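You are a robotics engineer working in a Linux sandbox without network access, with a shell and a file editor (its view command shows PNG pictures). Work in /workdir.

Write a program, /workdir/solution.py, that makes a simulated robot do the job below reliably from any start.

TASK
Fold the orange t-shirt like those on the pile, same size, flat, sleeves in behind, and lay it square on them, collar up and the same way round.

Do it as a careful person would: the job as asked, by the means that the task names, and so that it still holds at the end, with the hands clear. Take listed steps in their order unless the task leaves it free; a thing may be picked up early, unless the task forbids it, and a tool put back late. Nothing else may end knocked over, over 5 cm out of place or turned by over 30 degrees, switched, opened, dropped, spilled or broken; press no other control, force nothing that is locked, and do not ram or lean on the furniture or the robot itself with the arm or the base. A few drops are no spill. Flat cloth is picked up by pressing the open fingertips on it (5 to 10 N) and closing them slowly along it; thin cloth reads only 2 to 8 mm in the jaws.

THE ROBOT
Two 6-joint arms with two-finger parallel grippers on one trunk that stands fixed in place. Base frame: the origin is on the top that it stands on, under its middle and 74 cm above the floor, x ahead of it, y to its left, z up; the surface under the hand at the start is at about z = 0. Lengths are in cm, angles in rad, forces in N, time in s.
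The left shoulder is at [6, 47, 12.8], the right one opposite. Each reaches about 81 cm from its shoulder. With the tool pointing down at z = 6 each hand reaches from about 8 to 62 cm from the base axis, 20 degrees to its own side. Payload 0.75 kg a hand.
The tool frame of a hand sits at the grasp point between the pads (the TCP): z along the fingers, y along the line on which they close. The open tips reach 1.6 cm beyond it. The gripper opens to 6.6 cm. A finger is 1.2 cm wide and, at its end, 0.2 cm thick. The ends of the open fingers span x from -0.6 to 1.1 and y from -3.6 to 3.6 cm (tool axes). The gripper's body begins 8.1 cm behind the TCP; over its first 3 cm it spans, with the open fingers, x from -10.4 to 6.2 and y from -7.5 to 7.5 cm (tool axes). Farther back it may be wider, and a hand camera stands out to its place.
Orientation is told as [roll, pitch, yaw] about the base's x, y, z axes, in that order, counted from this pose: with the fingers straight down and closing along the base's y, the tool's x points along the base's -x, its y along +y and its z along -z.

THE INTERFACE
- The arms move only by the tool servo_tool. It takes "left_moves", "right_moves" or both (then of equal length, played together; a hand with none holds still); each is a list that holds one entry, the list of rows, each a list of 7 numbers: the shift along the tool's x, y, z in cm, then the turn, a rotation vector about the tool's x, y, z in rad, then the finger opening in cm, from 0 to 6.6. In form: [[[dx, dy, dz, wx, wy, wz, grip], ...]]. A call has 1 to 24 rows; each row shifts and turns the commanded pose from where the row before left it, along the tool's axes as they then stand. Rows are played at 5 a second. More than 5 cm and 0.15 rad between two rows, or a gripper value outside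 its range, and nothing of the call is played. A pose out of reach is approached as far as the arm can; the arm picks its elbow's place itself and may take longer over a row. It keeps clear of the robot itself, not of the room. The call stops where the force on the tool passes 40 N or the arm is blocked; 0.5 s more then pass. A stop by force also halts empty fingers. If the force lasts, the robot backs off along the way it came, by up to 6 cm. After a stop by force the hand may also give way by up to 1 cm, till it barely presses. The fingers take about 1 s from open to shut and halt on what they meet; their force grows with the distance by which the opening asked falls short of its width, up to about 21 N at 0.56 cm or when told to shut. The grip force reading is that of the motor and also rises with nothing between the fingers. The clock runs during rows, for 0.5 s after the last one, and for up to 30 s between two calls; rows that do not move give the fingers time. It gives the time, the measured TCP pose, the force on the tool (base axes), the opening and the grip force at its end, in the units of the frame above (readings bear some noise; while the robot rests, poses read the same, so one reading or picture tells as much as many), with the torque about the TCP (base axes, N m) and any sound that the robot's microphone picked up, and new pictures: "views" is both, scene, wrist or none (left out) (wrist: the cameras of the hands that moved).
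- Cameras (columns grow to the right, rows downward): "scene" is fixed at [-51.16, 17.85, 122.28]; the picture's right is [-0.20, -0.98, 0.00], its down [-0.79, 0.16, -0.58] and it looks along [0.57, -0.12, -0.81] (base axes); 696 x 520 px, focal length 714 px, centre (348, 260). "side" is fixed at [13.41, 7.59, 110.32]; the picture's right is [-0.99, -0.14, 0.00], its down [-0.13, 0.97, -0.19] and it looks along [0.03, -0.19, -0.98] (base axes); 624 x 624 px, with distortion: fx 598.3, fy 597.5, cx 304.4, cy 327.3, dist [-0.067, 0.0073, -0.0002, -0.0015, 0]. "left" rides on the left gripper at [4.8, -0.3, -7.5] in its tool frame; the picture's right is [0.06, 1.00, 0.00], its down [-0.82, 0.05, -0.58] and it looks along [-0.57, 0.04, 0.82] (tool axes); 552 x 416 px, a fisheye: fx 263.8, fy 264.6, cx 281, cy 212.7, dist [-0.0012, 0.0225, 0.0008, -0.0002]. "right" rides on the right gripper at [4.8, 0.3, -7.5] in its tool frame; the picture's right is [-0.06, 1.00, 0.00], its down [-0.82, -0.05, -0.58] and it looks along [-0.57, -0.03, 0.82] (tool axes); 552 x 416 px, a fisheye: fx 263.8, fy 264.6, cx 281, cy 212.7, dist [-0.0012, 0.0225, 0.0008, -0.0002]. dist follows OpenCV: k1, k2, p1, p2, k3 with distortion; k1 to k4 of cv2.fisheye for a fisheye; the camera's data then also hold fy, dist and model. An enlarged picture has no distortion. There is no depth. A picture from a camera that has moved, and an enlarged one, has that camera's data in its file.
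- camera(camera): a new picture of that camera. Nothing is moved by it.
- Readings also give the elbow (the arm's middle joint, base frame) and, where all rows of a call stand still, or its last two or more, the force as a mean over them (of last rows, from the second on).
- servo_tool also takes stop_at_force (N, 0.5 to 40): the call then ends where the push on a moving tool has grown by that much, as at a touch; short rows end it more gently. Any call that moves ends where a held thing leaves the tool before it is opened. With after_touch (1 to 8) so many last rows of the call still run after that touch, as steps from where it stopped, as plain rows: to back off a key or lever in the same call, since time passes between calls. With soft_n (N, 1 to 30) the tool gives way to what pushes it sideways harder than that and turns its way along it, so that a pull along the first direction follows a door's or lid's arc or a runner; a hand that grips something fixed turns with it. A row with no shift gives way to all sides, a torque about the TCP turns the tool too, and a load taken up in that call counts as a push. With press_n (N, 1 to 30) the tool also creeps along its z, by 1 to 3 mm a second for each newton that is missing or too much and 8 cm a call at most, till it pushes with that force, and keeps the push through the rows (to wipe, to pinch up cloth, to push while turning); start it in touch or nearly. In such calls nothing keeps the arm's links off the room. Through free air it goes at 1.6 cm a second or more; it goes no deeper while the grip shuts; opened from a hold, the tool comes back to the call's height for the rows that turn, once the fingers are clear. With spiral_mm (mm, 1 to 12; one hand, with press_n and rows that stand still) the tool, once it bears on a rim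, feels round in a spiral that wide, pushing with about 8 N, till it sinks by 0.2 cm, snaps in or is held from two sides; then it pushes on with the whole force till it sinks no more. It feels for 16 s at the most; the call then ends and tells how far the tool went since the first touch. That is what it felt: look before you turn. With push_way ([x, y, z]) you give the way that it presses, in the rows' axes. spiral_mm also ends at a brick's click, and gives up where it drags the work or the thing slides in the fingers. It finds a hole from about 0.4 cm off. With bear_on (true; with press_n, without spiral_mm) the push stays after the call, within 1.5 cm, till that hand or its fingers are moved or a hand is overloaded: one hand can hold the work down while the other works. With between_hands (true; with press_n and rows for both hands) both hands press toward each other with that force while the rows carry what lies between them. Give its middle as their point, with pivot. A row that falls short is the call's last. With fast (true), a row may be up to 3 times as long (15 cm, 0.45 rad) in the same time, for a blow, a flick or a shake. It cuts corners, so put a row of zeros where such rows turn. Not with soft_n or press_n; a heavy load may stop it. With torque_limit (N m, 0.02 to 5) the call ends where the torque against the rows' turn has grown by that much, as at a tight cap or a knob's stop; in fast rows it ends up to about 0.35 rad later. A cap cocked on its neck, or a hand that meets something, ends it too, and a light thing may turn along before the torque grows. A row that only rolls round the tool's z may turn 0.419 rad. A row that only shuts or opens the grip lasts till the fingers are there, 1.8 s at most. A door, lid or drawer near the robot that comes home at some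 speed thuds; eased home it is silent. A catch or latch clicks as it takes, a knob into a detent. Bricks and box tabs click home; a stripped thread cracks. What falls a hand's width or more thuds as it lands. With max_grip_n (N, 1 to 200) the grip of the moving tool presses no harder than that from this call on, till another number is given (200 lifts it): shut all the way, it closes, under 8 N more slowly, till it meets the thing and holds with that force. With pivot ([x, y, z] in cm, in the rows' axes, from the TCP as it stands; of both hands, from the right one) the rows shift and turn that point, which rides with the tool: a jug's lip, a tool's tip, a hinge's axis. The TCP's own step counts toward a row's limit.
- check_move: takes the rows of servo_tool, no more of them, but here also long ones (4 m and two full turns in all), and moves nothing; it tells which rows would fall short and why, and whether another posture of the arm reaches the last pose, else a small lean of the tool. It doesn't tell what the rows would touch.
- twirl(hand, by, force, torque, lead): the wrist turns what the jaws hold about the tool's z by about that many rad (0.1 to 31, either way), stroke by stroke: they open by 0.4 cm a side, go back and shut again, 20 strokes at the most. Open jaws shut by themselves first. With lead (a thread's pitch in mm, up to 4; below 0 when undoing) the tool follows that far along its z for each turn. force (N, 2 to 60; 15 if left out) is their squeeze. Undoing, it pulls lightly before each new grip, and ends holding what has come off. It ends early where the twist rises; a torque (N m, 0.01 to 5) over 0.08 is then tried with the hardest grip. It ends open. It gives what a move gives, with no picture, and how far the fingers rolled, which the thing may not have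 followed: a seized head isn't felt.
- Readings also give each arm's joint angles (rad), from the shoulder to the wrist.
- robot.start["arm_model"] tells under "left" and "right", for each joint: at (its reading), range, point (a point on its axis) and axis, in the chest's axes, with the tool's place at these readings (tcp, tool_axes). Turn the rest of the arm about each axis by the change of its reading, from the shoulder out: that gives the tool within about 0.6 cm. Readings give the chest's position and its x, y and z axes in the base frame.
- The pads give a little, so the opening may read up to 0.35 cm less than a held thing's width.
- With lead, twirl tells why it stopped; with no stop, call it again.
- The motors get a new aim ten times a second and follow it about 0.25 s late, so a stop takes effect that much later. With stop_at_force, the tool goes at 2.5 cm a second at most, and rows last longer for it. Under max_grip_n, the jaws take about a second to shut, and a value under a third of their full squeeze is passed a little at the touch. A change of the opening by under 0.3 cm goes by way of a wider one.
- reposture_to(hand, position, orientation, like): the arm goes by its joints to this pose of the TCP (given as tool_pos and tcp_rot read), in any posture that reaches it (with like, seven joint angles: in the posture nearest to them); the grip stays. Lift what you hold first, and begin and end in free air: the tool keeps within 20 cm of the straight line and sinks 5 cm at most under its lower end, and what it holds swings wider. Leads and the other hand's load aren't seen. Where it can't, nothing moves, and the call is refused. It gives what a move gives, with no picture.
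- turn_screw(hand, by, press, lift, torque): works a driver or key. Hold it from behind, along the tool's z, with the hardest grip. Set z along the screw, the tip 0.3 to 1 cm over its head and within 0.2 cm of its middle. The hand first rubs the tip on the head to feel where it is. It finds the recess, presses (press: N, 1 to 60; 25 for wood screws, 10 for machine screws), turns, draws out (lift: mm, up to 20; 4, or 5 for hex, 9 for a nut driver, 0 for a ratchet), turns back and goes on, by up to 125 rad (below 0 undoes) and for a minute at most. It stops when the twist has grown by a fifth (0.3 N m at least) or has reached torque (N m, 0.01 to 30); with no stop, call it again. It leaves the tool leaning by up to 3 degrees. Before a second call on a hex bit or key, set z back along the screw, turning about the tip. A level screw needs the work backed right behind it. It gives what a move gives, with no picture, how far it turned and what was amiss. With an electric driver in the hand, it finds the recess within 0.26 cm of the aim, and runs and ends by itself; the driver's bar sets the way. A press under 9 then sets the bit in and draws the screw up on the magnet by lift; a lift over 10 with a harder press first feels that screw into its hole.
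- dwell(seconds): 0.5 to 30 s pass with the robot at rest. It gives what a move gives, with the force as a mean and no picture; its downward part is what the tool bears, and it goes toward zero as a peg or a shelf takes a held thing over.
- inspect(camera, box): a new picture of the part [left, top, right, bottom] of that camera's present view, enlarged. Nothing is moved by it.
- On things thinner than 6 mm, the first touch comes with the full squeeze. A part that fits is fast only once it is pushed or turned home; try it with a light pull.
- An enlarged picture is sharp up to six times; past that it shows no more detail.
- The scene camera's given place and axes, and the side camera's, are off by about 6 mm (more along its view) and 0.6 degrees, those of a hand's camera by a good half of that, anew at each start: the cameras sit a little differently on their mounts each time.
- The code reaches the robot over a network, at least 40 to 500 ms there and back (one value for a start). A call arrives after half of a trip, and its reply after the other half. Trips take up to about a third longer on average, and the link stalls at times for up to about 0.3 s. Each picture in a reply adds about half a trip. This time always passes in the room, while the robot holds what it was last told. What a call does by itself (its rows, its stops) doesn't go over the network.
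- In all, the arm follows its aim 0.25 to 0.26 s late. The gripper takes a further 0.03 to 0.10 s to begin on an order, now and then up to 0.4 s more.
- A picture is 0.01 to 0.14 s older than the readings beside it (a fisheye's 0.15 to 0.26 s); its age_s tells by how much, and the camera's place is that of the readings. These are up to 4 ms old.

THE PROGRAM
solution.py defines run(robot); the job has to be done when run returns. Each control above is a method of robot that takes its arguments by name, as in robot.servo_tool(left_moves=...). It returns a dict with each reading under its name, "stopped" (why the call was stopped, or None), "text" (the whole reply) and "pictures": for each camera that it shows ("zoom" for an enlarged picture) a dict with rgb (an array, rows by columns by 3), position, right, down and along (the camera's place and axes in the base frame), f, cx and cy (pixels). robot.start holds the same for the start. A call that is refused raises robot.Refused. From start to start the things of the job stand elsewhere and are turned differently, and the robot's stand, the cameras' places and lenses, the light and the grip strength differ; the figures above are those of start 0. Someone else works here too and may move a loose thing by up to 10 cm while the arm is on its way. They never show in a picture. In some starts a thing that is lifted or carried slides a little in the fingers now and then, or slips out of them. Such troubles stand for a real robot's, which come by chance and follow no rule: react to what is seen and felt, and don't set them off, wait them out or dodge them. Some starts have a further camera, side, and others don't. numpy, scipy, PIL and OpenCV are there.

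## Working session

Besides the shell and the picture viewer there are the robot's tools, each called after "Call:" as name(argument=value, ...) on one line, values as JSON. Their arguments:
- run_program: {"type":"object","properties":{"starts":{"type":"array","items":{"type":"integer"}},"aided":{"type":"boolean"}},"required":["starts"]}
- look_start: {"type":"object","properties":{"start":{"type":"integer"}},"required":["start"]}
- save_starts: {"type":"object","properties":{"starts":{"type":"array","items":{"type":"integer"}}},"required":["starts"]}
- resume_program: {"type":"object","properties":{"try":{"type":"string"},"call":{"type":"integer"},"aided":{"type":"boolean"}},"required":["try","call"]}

Start 0 reads:
clock: 0.0
left_tool_pos: [25.32, 37.98, 35.52]
left_tcp_rot: [0.005, 0.016, -0.002]
left_ft_force: [-0.4, 1.2, -0.3]
left_torque: [0.0, 0.0, -0.05]
left_finger_gap: 6.61
left_grasp_force: 0.1
left_joint angles: [0.435, -0.38, 0.0, 1.517, 0.002, 2.021, 0.433]
left_elbow: [0.91, 49.39, 42.91]
right_tool_pos: [39.44, -46.94, 20.17]
right_tcp_rot: [-0.002, 0.021, 0.007]
right_ft_force: [-0.3, 0.3, -0.1]
right_torque: [-0.03, -0.05, -0.01]
right_finger_gap: 6.61
right_grasp_force: 0.1
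right_joint angles: [0.002, -0.065, 0.0, 1.735, -0.002, 1.494, -0.005]
right_elbow: [10.01, -47.01, 43.11]
chest position: [0.02, 0.01, 12.8]
chest axes: [[1.0, 0.0, 0.0], [0.0, 1.0, 0.0], [0.0, 0.0, 1.0]]
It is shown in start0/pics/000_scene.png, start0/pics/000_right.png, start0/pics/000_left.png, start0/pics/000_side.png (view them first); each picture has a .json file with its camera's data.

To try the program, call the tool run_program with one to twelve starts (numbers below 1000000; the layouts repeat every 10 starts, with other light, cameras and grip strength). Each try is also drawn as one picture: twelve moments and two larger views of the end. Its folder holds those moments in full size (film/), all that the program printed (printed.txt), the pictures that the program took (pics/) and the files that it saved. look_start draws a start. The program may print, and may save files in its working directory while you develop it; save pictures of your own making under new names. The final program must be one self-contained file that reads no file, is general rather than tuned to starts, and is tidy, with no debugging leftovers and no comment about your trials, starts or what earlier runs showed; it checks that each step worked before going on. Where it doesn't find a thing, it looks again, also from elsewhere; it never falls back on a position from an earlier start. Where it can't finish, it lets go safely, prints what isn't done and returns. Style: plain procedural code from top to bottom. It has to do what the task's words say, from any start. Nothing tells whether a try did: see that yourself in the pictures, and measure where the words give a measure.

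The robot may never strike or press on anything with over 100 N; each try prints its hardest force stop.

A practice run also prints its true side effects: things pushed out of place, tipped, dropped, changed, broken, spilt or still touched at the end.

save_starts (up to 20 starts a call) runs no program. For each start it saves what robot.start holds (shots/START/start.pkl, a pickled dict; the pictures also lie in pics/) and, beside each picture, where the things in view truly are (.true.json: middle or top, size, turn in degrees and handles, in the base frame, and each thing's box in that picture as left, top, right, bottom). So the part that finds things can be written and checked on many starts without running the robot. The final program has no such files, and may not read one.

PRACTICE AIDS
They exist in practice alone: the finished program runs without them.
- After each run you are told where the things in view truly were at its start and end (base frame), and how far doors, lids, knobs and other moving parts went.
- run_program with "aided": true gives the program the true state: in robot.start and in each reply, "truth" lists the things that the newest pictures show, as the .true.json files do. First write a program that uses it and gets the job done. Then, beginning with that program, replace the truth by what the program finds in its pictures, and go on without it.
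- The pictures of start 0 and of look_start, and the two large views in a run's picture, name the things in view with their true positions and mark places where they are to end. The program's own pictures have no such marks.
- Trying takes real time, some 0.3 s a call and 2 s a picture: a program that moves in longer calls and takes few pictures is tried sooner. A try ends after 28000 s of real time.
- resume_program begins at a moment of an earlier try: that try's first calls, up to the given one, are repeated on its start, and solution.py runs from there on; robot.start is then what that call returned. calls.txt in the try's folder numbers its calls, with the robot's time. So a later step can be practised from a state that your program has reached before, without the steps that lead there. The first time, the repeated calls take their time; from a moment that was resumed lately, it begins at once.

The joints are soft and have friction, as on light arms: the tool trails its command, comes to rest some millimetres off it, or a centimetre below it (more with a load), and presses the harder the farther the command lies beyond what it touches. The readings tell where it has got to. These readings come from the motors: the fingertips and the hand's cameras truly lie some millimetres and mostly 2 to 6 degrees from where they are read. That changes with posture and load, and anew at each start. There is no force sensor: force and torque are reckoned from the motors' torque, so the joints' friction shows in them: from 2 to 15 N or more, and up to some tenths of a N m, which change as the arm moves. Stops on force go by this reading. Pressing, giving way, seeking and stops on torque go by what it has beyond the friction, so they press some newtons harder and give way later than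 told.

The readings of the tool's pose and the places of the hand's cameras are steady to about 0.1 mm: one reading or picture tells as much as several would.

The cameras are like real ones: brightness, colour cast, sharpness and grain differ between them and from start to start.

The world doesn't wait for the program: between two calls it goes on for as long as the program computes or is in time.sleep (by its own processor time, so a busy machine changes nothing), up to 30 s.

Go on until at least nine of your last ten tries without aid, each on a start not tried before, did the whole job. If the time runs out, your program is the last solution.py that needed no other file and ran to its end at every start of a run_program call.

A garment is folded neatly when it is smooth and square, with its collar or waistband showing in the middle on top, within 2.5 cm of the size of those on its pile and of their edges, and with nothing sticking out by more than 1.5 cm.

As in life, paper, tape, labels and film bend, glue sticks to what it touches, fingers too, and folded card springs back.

```bash
cd /workdir; ls -laR . | head -50; for f in start0/pics/*.json; do echo $f; cat $f; echo; done; nproc; free -g; python -V
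```

```text
.:
total 16
drwxr-xr-x  4 agent agent 4096 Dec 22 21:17 .
drwxr-xr-x 22 root  root  4096 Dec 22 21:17 ..
drwxr-xr-x  2 agent agent 4096 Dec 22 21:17 pics
drwxr-xr-x  3 agent agent 4096 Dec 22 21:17 start0

./pics:
total 8
drwxr-xr-x 2 agent agent 4096 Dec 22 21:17 .
drwxr-xr-x 4 agent agent 4096 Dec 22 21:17 ..

./start0:
total 12
drwxr-xr-x 3 agent agent 4096 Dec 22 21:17 .
drwxr-xr-x 4 agent agent 4096 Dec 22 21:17 ..
drwxr-xr-x 2 agent agent 4096 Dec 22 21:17 pics

./start0/pics:
total 1608
drwxr-xr-x 2 agent agent   4096 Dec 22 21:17 .
drwxr-xr-x 3 agent agent   4096 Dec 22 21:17 ..
-rw-r--r-- 1 agent agent    272 Jan  1  1970 000_left.json
-rw-r--r-- 1 agent agent 356225 Jan  1  1970 000_left.png
-rw-r--r-- 1 agent agent    273 Jan  1  1970 000_right.json
-rw-r--r-- 1 agent agent 253929 Jan  1  1970 000_right.png
-rw-r--r-- 1 agent agent    197 Jan  1  1970 000_scene.json
-rw-r--r-- 1 agent agent 492680 Jan  1  1970 000_scene.png
-rw-r--r-- 1 agent agent    275 Jan  1  1970 000_side.json
-rw-r--r-- 1 agent agent 512648 Jan  1  1970 000_side.png
start0/pics/000_left.json
{"position": [20.69, 37.64, 43.11], "right": [-0.0579, 0.9983, 0.0074], "down": [0.8246, 0.0437, 0.5641], "along": [0.5628, 0.0388, -0.8258], "f": 263.8, "cx": 281.0, "cy": 212.7, "fy": 264.6, "dist": [-0.0012, 0.0225, 0.0008, -0.0002], "model": "fisheye", "age_s": 0.182}
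start0/pics/000_right.json
{"position": [34.79, -46.61, 27.71], "right": [0.0525, 0.9986, -0.0021], "down": [0.8282, -0.0424, 0.5588], "along": [0.558, -0.031, -0.8293], "f": 263.8, "cx": 281.0, "cy": 212.7, "fy": 264.6, "dist": [-0.0012, 0.0225, 0.0008, -0.0002], "model": "fisheye", "age_s": 0.191}
start0/pics/000_scene.json
{"position": [-51.16, 17.85, 122.28], "right": [-0.2022, -0.9793, 0.0], "down": [-0.7945, 0.164, -0.5847], "along": [0.5726, -0.1182, -0.8112], "f": 714.3, "cx": 348.0, "cy": 260.0, "age_s": 0.076}
start0/pics/000_side.json
{"position": [13.41, 7.59, 110.32], "right": [-0.9906, -0.1368, 0.0], "down": [-0.1344, 0.9731, -0.1871], "along": [0.0256, -0.1853, -0.9823], "f": 598.3, "cx": 304.4, "cy": 327.3, "fy": 597.5, "dist": [-0.067, 0.0073, -0.0002, -0.0015, 0], "model": "radial", "age_s": 0.039}
2
               total        used        free      shared  buff/cache   available
Mem:               3           0           3           0           0           3
Swap:              0           0           0
Python 3.13.15
```

View /workdir/start0/pics/000_scene.png

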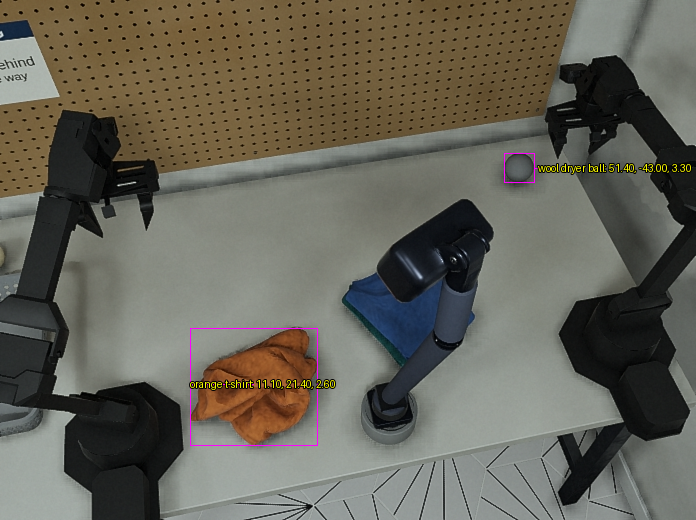

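View /workdir/start0/pics/000_side.png

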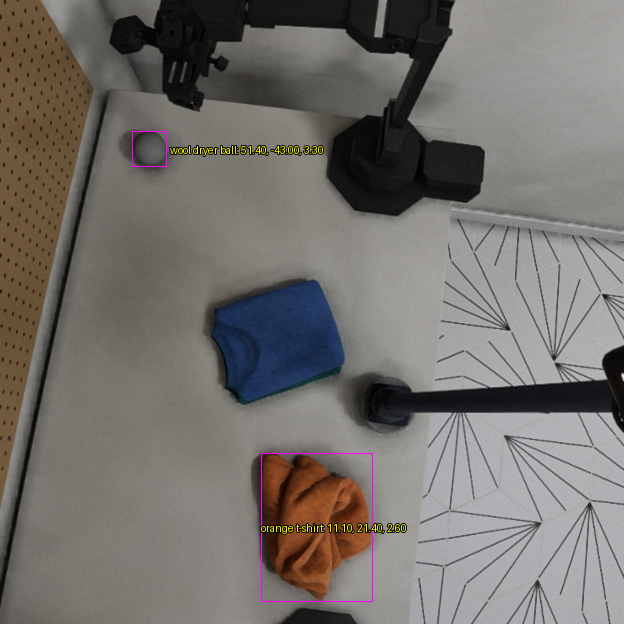

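View /workdir/start0/pics/000_left.png

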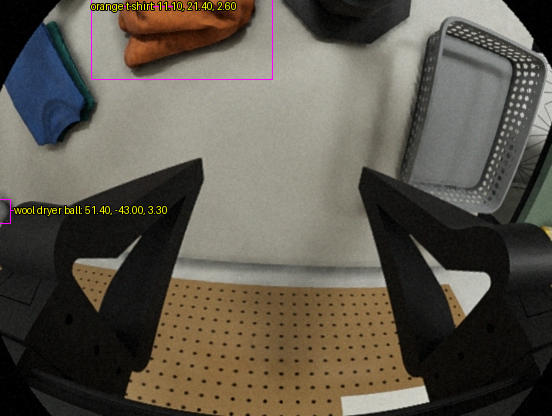

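View /workdir/start0/pics/000_right.png

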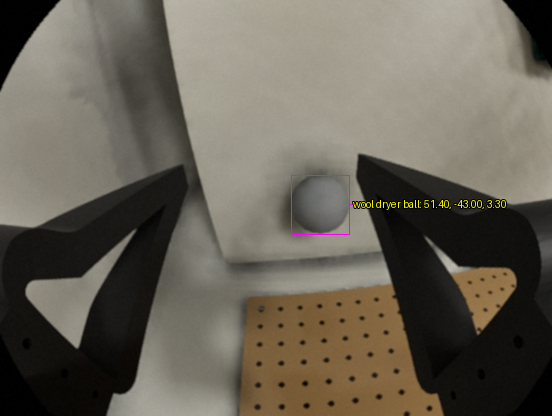

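Call:
save_starts(starts=[0,1,2,3,4,5,6,7,8,9,10,11,12,13,14,15,16,17,18,19])

```text
shots/0: start.pkl, pics/000_scene.true.json, pics/000_right.true.json, pics/000_left.true.json, pics/000_side.true.json
shots/1: start.pkl, pics/000_scene.true.json, pics/000_right.true.json, pics/000_left.true.json, pics/000_side.true.json
shots/2: start.pkl, pics/000_scene.true.json, pics/000_right.true.json, pics/000_left.true.json, pics/000_side.true.json
shots/3: start.pkl, pics/000_scene.true.json, pics/000_right.true.json, pics/000_left.true.json, pics/000_side.true.json
shots/4: start.pkl, pics/000_scene.true.json, pics/000_right.true.json, pics/000_left.true.json, pics/000_side.true.json
shots/5: start.pkl, pics/000_scene.true.json, pics/000_right.true.json, pics/000_left.true.json, pics/000_side.true.json
shots/6: start.pkl, pics/000_scene.true.json, pics/000_right.true.json, pics/000_left.true.json, pics/000_side.true.json
shots/7: start.pkl, pics/000_scene.true.json, pics/000_right.true.json, pics/000_left.true.json, pics/000_side.true.json
shots/8: start.pkl, pics/000_scene.true.json, pics/000_right.true.json, pics/000_left.true.json, pics/000_side.true.json
shots/9: start.pkl, pics/000_scene.true.json, pics/000_right.true.json, pics/000_left.true.json, pics/000_side.true.json
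shots/10: start.pkl, pics/000_scene.true.json, pics/000_right.true.json, pics/000_left.true.json, pics/000_side.true.json
shots/11: start.pkl, pics/000_scene.true.json, pics/000_right.true.json, pics/000_left.true.json, pics/000_side.true.json
shots/12: start.pkl, pics/000_scene.true.json, pics/000_right.true.json, pics/000_left.true.json, pics/000_side.true.json
shots/13: start.pkl, pics/000_scene.true.json, pics/000_right.true.json, pics/000_left.true.json, pics/000_side.true.json
shots/14: start.pkl, pics/000_scene.true.json, pics/000_right.true.json, pics/000_left.true.json, pics/000_side.true.json
shots/15: start.pkl, pics/000_scene.true.json, pics/000_right.true.json, pics/000_left.true.json, pics/000_side.true.json
shots/16: start.pkl, pics/000_scene.true.json, pics/000_right.true.json, pics/000_left.true.json, pics/000_side.true.json
shots/17: start.pkl, pics/000_scene.true.json, pics/000_right.true.json, pics/000_left.true.json, pics/000_side.true.json
shots/18: start.pkl, pics/000_scene.true.json, pics/000_right.true.json, pics/000_left.true.json, pics/000_side.true.json
shots/19: start.pkl, pics/000_scene.true.json, pics/000_right.true.json, pics/000_left.true.json, pics/000_side.true.json
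```

```bash
cd /workdir; ls -R shots/0 shots/1; cat shots/0/pics/*.true.json; python -c "
import pickle
d=pickle.load(open('shots/0/start.pkl','rb'))
for k,v in d.items():
    if k=='pictures':
        for c,p in v.items(): print(c,{a:(b if a!='rgb' else b.shape) for a,b in p.items()})
    else: print(k,repr(v))
"; pip list 2>/dev/null; which gcc g++ cc clang
```

```text
shots/0:
pics
start.pkl

shots/0/pics:
000_left.json
000_left.png
000_left.true.json
000_right.json
000_right.png
000_right.true.json
000_scene.json
000_scene.png
000_scene.true.json
000_side.json
000_side.png
000_side.true.json

shots/1:
pics
start.pkl

shots/1/pics:
000_left.json
000_left.png
000_left.true.json
000_right.json
000_right.png
000_right.true.json
000_scene.json
000_scene.png
000_scene.true.json
000_side.json
000_side.png
000_side.true.json
{"time_s": 0.0, "things": [{"name": "orange t-shirt", "centre": [11.1, 21.4, 2.6], "corners": [[0.0, 24.9, 0.5], [4.9, 13.5, 3.1], [21.0, 12.3, 0.7], [14.5, 32.4, 0.8]], "top_z": 7.3, "own_corners": [[12.9, 20.7, 0.1], [9.5, 26.5, 0.1], [7.3, 30.1, 0.5], [17.8, 14.1, 0.1]], "lies_open": 0.24, "neck": [11.1, 32.9, 0.1], "box": [91, -72, 272, 79]}, {"name": "wool dryer ball", "centre": [51.4, -43.0, 3.3], "size": [6.4, 6.4, 6.6], "yaw": -94.0, "tilt": 0, "foot_top_z": [0.0, 6.6], "box": [-10, 199, 10, 223]}]}{"time_s": 0.0, "things": [{"name": "orange t-shirt", "centre": [11.1, 21.4, 2.6], "corners": [[0.0, 24.9, 0.5], [4.9, 13.5, 3.1], [21.0, 12.3, 0.7], [14.5, 32.4, 0.8]], "top_z": 7.3, "own_corners": [[12.9, 20.7, 0.1], [9.5, 26.5, 0.1], [7.3, 30.1, 0.5], [17.8, 14.1, 0.1]], "lies_open": 0.24, "neck": [11.1, 32.9, 0.1]}, {"name": "wool dryer ball", "centre": [51.4, -43.0, 3.3], "size": [6.4, 6.4, 6.6], "yaw": -94.0, "tilt": 0, "foot_top_z": [0.0, 6.6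], "box": [291, 175, 349, 234]}]}{"time_s": 0.0, "things": [{"name": "orange t-shirt", "centre": [11.1, 21.4, 2.6], "corners": [[0.0, 24.9, 0.5], [4.9, 13.5, 3.1], [21.0, 12.3, 0.7], [14.5, 32.4, 0.8]], "top_z": 7.3, "own_corners": [[12.9, 20.7, 0.1], [9.5, 26.5, 0.1], [7.3, 30.1, 0.5], [17.8, 14.1, 0.1]], "lies_open": 0.24, "neck": [11.1, 32.9, 0.1], "box": [190, 328, 317, 445]}, {"name": "wool dryer ball", "centre": [51.4, -43.0, 3.3], "size": [6.4, 6.4, 6.6], "yaw": -94.0, "tilt": 0, "foot_top_z": [0.0, 6.6], "box": [504, 153, 534, 182]}]}{"time_s": 0.0, "things": [{"name": "orange t-shirt", "centre": [11.1, 21.4, 2.6], "corners": [[0.0, 24.9, 0.5], [4.9, 13.5, 3.1], [21.0, 12.3, 0.7], [14.5, 32.4, 0.8]], "top_z": 7.3, "own_corners": [[12.9, 20.7, 0.1], [9.5, 26.5, 0.1], [7.3, 30.1, 0.5], [17.8, 14.1, 0.1]], "lies_open": 0.24, "neck": [11.1, 32.9, 0.1], "box": [261, 453, 372, 601]}, {"name": "wool dryer ball", "centre": [51.4, -43.0, 3.3], "size": [6.4, 6.4, 6.6], "yaw": -94.0, "tilt": 0, "foot_top_z": [0.0, 6.6], "box": [132, 131, 166, 166]}]}stopped None
text 'clock: 0.0\nleft_tool_pos: [25.32, 37.98, 35.52]\nleft_tcp_rot: [0.005, 0.016, -0.002]\nleft_ft_force: [-0.4, 1.2, -0.3]\nleft_torque: [0.0, 0.0, -0.05]\nleft_finger_gap: 6.61\nleft_grasp_force: 0.1\nleft_joint angles: [0.435, -0.38, 0.0, 1.517, 0.002, 2.021, 0.433]\nleft_elbow: [0.91, 49.39, 42.91]\nright_tool_pos: [39.44, -46.94, 20.17]\nright_tcp_rot: [-0.002, 0.021, 0.007]\nright_ft_force: [-0.3, 0.3, -0.1]\nright_torque: [-0.03, -0.05, -0.01]\nright_finger_gap: 6.61\nright_grasp_force: 0.1\nright_joint angles: [0.002, -0.065, 0.0, 1.735, -0.002, 1.494, -0.005]\nright_elbow: [10.01, -47.01, 43.11]\nchest position: [0.02, 0.01, 12.8]\nchest axes: [[1.0, 0.0, 0.0], [0.0, 1.0, 0.0], [0.0, 0.0, 1.0]]'
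clock 0.0
left_tool_pos [25.32, 37.98, 35.52]
left_tcp_rot [0.005, 0.016, -0.002]
left_ft_force [-0.4, 1.2, -0.3]
left_torque [0.0, 0.0, -0.05]
left_finger_gap 6.61
left_grasp_force 0.1
left_joint angles [0.435, -0.38, 0.0, 1.517, 0.002, 2.021, 0.433]
left_elbow [0.91, 49.39, 42.91]
right_tool_pos [39.44, -46.94, 20.17]
right_tcp_rot [-0.002, 0.021, 0.007]
right_ft_force [-0.3, 0.3, -0.1]
right_torque [-0.03, -0.05, -0.01]
right_finger_gap 6.61
right_grasp_force 0.1
right_joint angles [0.002, -0.065, 0.0, 1.735, -0.002, 1.494, -0.005]
right_elbow [10.01, -47.01, 43.11]
chest position [0.02, 0.01, 12.8]
chest axes [[1.0, 0.0, 0.0], [0.0, 1.0, 0.0], [0.0, 0.0, 1.0]]
scene {'position': array([-51.16,  17.85, 122.28]), 'right': array([-0.2022, -0.9793,  0.    ]), 'down': array([-0.7945,  0.164 , -0.5847]), 'along': array([ 0.5726, -0.1182, -0.8112]), 'f': 714.3, 'cx': 348.0, 'cy': 260.0, 'age_s': 0.076, 'rgb': (520, 696, 3)}
right {'position': array([ 34.79, -46.61,  27.71]), 'right': array([ 0.0525,  0.9986, -0.0021]), 'down': array([ 0.8282, -0.0424,  0.5588]), 'along': array([ 0.558 , -0.031 , -0.8293]), 'f': 263.8, 'cx': 281.0, 'cy': 212.7, 'fy': 264.6, 'dist': array([-0.0012,  0.0225,  0.0008, -0.0002]), 'model': 'fisheye', 'age_s': 0.191, 'rgb': (416, 552, 3)}
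left {'position': array([20.69, 37.64, 43.11]), 'right': array([-0.0579,  0.9983,  0.0074]), 'down': array([0.8246, 0.0437, 0.5641]), 'along': array([ 0.5628,  0.0388, -0.8258]), 'f': 263.8, 'cx': 281.0, 'cy': 212.7, 'fy': 264.6, 'dist': array([-0.0012,  0.0225,  0.0008, -0.0002]), 'model': 'fisheye', 'age_s': 0.182, 'rgb': (416, 552, 3)}
side {'position': array([ 13.41,   7.59, 110.32]), 'right': array([-0.9906, -0.1368,  0.    ]), 'down': array([-0.1344,  0.9731, -0.1871]), 'along': array([ 0.0256, -0.1853, -0.9823]), 'f': 598.3, 'cx': 304.4, 'cy': 327.3, 'fy': 597.5, 'dist': array([-0.067 ,  0.0073, -0.0002, -0.0015,  0.    ]), 'model': 'radial', 'age_s': 0.039, 'rgb': (624, 624, 3)}
arm_model {'left': {'at': [0.43511, -0.37978, 0.0, 1.51652, 0.00122, 2.02161, 0.43319], 'range': [[-3.05433, 3.05433], [-1.81514, 1.22173], [0.0, 0.0], [0.03491, 3.10669], [-3.05433, 3.05433], [-1.8326, 2.19911], [-3.05433, 3.05433]], 'point': [[6.0, 47.0, -4.8], [6.0, 47.0, 0.0], [6.0, 47.0, 0.0], [0.93, 49.36, 30.07], [17.39, 41.71, 38.48], [25.61, 37.88, 42.69], [25.45, 37.95, 32.22]], 'axis': [[0.0, 0.0, -1.0], [0.4216, 0.9068, 0.0], [0.0, 0.0, 0.0], [0.4216, 0.9068, 0.0], [-0.8227, 0.3825, -0.4205], [0.4221, 0.9066, -0.0011], [0.0158, -0.0061, 0.9999]], 'slides': [False, False, False, False, False, False, False], 'tcp': [25.31, 38.0, 22.72], 'tool_axes': [[-0.9999, 0.0016, 0.015], [0.0017, 1.0, 0.0061], [-0.015, 0.0061, -0.9999]]}, 'right': {'at': [0.00244, -0.06458, 0.0, 1.73433, -0.00122, 1.4933, -0.00576], 'range': [[-3.05433, 3.05433], [-1.81514, 1.22173], [0.0, 0.0], [0.03491, 3.10669], [-3.05433, 3.05433], [-1.8326, 2.19911], [-3.05433, 3.05433]], 'point': [[6.0, -47.0, -4.8], [6.0, -47.0, 0.0], [6.0, -47.0, 0.0], [10.01, -46.99, 30.33], [29.91, -46.94, 28.35], [39.86, -46.91,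 27.36], [39.63, -46.93, 16.89]], 'axis': [[0.0, 0.0, 1.0], [-0.0025, 1.0, 0.0], [0.0, 0.0, 0.0], [-0.0025, 1.0, 0.0], [0.9951, 0.0025, -0.0988], [-0.0026, 1.0, -0.0012], [-0.0215, -0.0013, -0.9998]], 'slides': [False, False, False, False, False, False, False], 'tcp': [39.44, -46.94, 7.39], 'tool_axes': [[-0.9998, -0.0075, 0.0207], [-0.0075, 1.0, -0.0011], [-0.0207, -0.0013, -0.9998]]}}which: no gcc in (/usr/local/sbin:/usr/local/bin:/usr/sbin:/usr/bin:/sbin:/bin)
which: no g++ in (/usr/local/sbin:/usr/local/bin:/usr/sbin:/usr/bin:/sbin:/bin)
which: no cc in (/usr/local/sbin:/usr/local/bin:/usr/sbin:/usr/bin:/sbin:/bin)
which: no clang in (/usr/local/sbin:/usr/local/bin:/usr/sbin:/usr/bin:/sbin:/bin)
```

```bash
cd /workdir; mkdir -p v; cat > mont.py <<'E'
import sys,cv2,numpy as np
def mont(ims,cols,w=None,labels=None):
    out=[]
    H=max(i.shape[0] for i in ims);W=max(i.shape[1] for i in ims)
    for k,i in enumerate(ims):
        c=np.zeros((H,W,3),np.uint8);c[:i.shape[0],:i.shape[1]]=i
        if w: c=cv2.resize(c,(w,int(H*w/W)),interpolation=cv2.INTER_AREA)
        if labels: cv2.putText(c,str(labels[k]),(4,16),0,0.55,(0,0,0),3);cv2.putText(c,str(labels[k]),(4,16),0,0.55,(0,255,255),1)
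        out.append(c)
    while len(out)%cols: out.append(np.zeros_like(out[0]))
    return np.vstack([np.hstack(out[i:i+cols]) for i in range(0,len(out),cols)])
if __name__=='__main__':
    o,cols,w=sys.argv[1],int(sys.argv[2]),int(sys.argv[3]);fs=sys.argv[4:]
    cv2.imwrite(o,mont([cv2.imread(f) for f in fs],cols,w,[f[-28:] for f in fs]))
E
python mont.py v/a.png 3 620 shots/{0..8}/pics/000_scene.png; python mont.py v/b.png 3 620 shots/{9..17}/pics/000_scene.png;  python mont.py v/c.png 4 480 $(ls shots/{0..19}/pics/000_side.png)
python -c "
import pickle,json
for s in range(20):
    d=pickle.load(open(f'shots/{s}/start.pkl','rb'))
    print(s,[(c,p['position'],p['rgb'].shape[:2],p['f']) for c,p in d['pictures'].items() if c in('scene','side')], d['arm_model']['left'].get('joints',[{}])[0] if isinstance(d['arm_model']['left'],dict) else '')
"
```

```text
0 [('scene', array([-51.16,  17.85, 122.28]), (520, 696), 714.3), ('side', array([ 13.41,   7.59, 110.32]), (624, 624), 598.3)] {}
1 [('scene', array([-20.44,  28.69,  88.95]), (520, 696), 711.5), ('side', array([ -2.65, -15.99, 140.61]), (624, 624), 731.2)] {}
2 [('scene', array([-47.26,  15.78,  83.48]), (520, 696), 636.5), ('side', array([ 11.69,   0.46, 113.48]), (624, 624), 432.2)] {}
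3 [('scene', array([-45.54, -14.51,  85.95]), (520, 696), 620.5), ('side', array([-22.87,  -3.55, 141.28]), (624, 624), 670.5)] {}
4 [('scene', array([-31.62,  34.31,  90.85]), (520, 696), 688.5), ('side', array([ -0.46, -18.17, 146.5 ]), (624, 624), 714.1)] {}
5 [('scene', array([-15.81,  72.55,  72.02]), (520, 696), 708.0), ('side', array([-18.16,  -9.51, 144.83]), (624, 624), 656.6)] {}
6 [('scene', array([-39.29,  34.97,  72.66]), (520, 696), 714.3), ('side', array([ -7.66, -20.9 , 103.85]), (624, 624), 528.4)] {}
7 [('scene', array([-27.98,  41.54,  88.13]), (520, 696), 714.3), ('side', array([ -6.88, -19.82, 108.24]), (624, 624), 542.6)] {}
8 [('scene', array([-34.02,  22.87,  96.27]), (520, 696), 714.3), ('side', array([ -4.07,   8.28, 148.45]), (624, 624), 808.4)] {}
9 [('scene', array([-43.54,  46.46, 116.07]), (520, 696), 714.3), ('side', array([  3.5 , -13.72, 109.14]), (624, 624), 505.0)] {}
10 [('scene', array([-38.73,  32.01,  80.79]), (520, 696), 692.3), ('side', array([  4.26,  -6.9 , 110.32]), (624, 624), 499.9)] {}
11 [('scene', array([-28.99,  21.19,  92.94]), (520, 696), 654.3), ('side', array([ 49.3 , -11.35, 106.07]), (624, 624), 808.4)] {}
12 [('scene', array([-52.63,  20.62,  71.04]), (520, 696), 668.2), ('side', array([  6.05,  -3.01, 110.78]), (624, 624), 439.5)] {}
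13 [('scene', array([-21.41,  47.5 ,  88.12]), (520, 696), 691.4), ('side', array([  1.63,  -2.86, 111.86]), (624, 624), 463.5)] {}
14 [('scene', array([-43.83,  32.1 , 123.07]), (520, 696), 714.3), ('side', array([  3.66,  -9.23, 109.77]), (624, 624), 495.5)] {}
15 [('scene', array([-24.25,  62.49, 126.51]), (520, 696), 714.3), ('side', array([  8.66,   1.8 , 115.21]), (624, 624), 427.1)] {}
16 [('scene', array([-39.44,  28.4 ,  77.19]), (520, 696), 714.3), ('side', array([ 51.18,  -5.55, 103.56]), (624, 624), 808.4)] {}
17 [('scene', array([-30.94,  29.63,  81.5 ]), (520, 696), 714.3), ('side', array([ -8.37, -27.82, 101.31]), (624, 624), 534.3)] {}
18 [('scene', array([-54.92,  24.86,  65.51]), (520, 696), 683.3), ('side', array([  8.53,   5.84, 110.69]), (624, 624), 487.2)] {}
19 [('scene', array([-77.27,  42.78,  82.26]), (520, 696), 714.3), ('side', array([ 14.04, -12.08, 109.71]), (624, 624), 527.1)] {}
```

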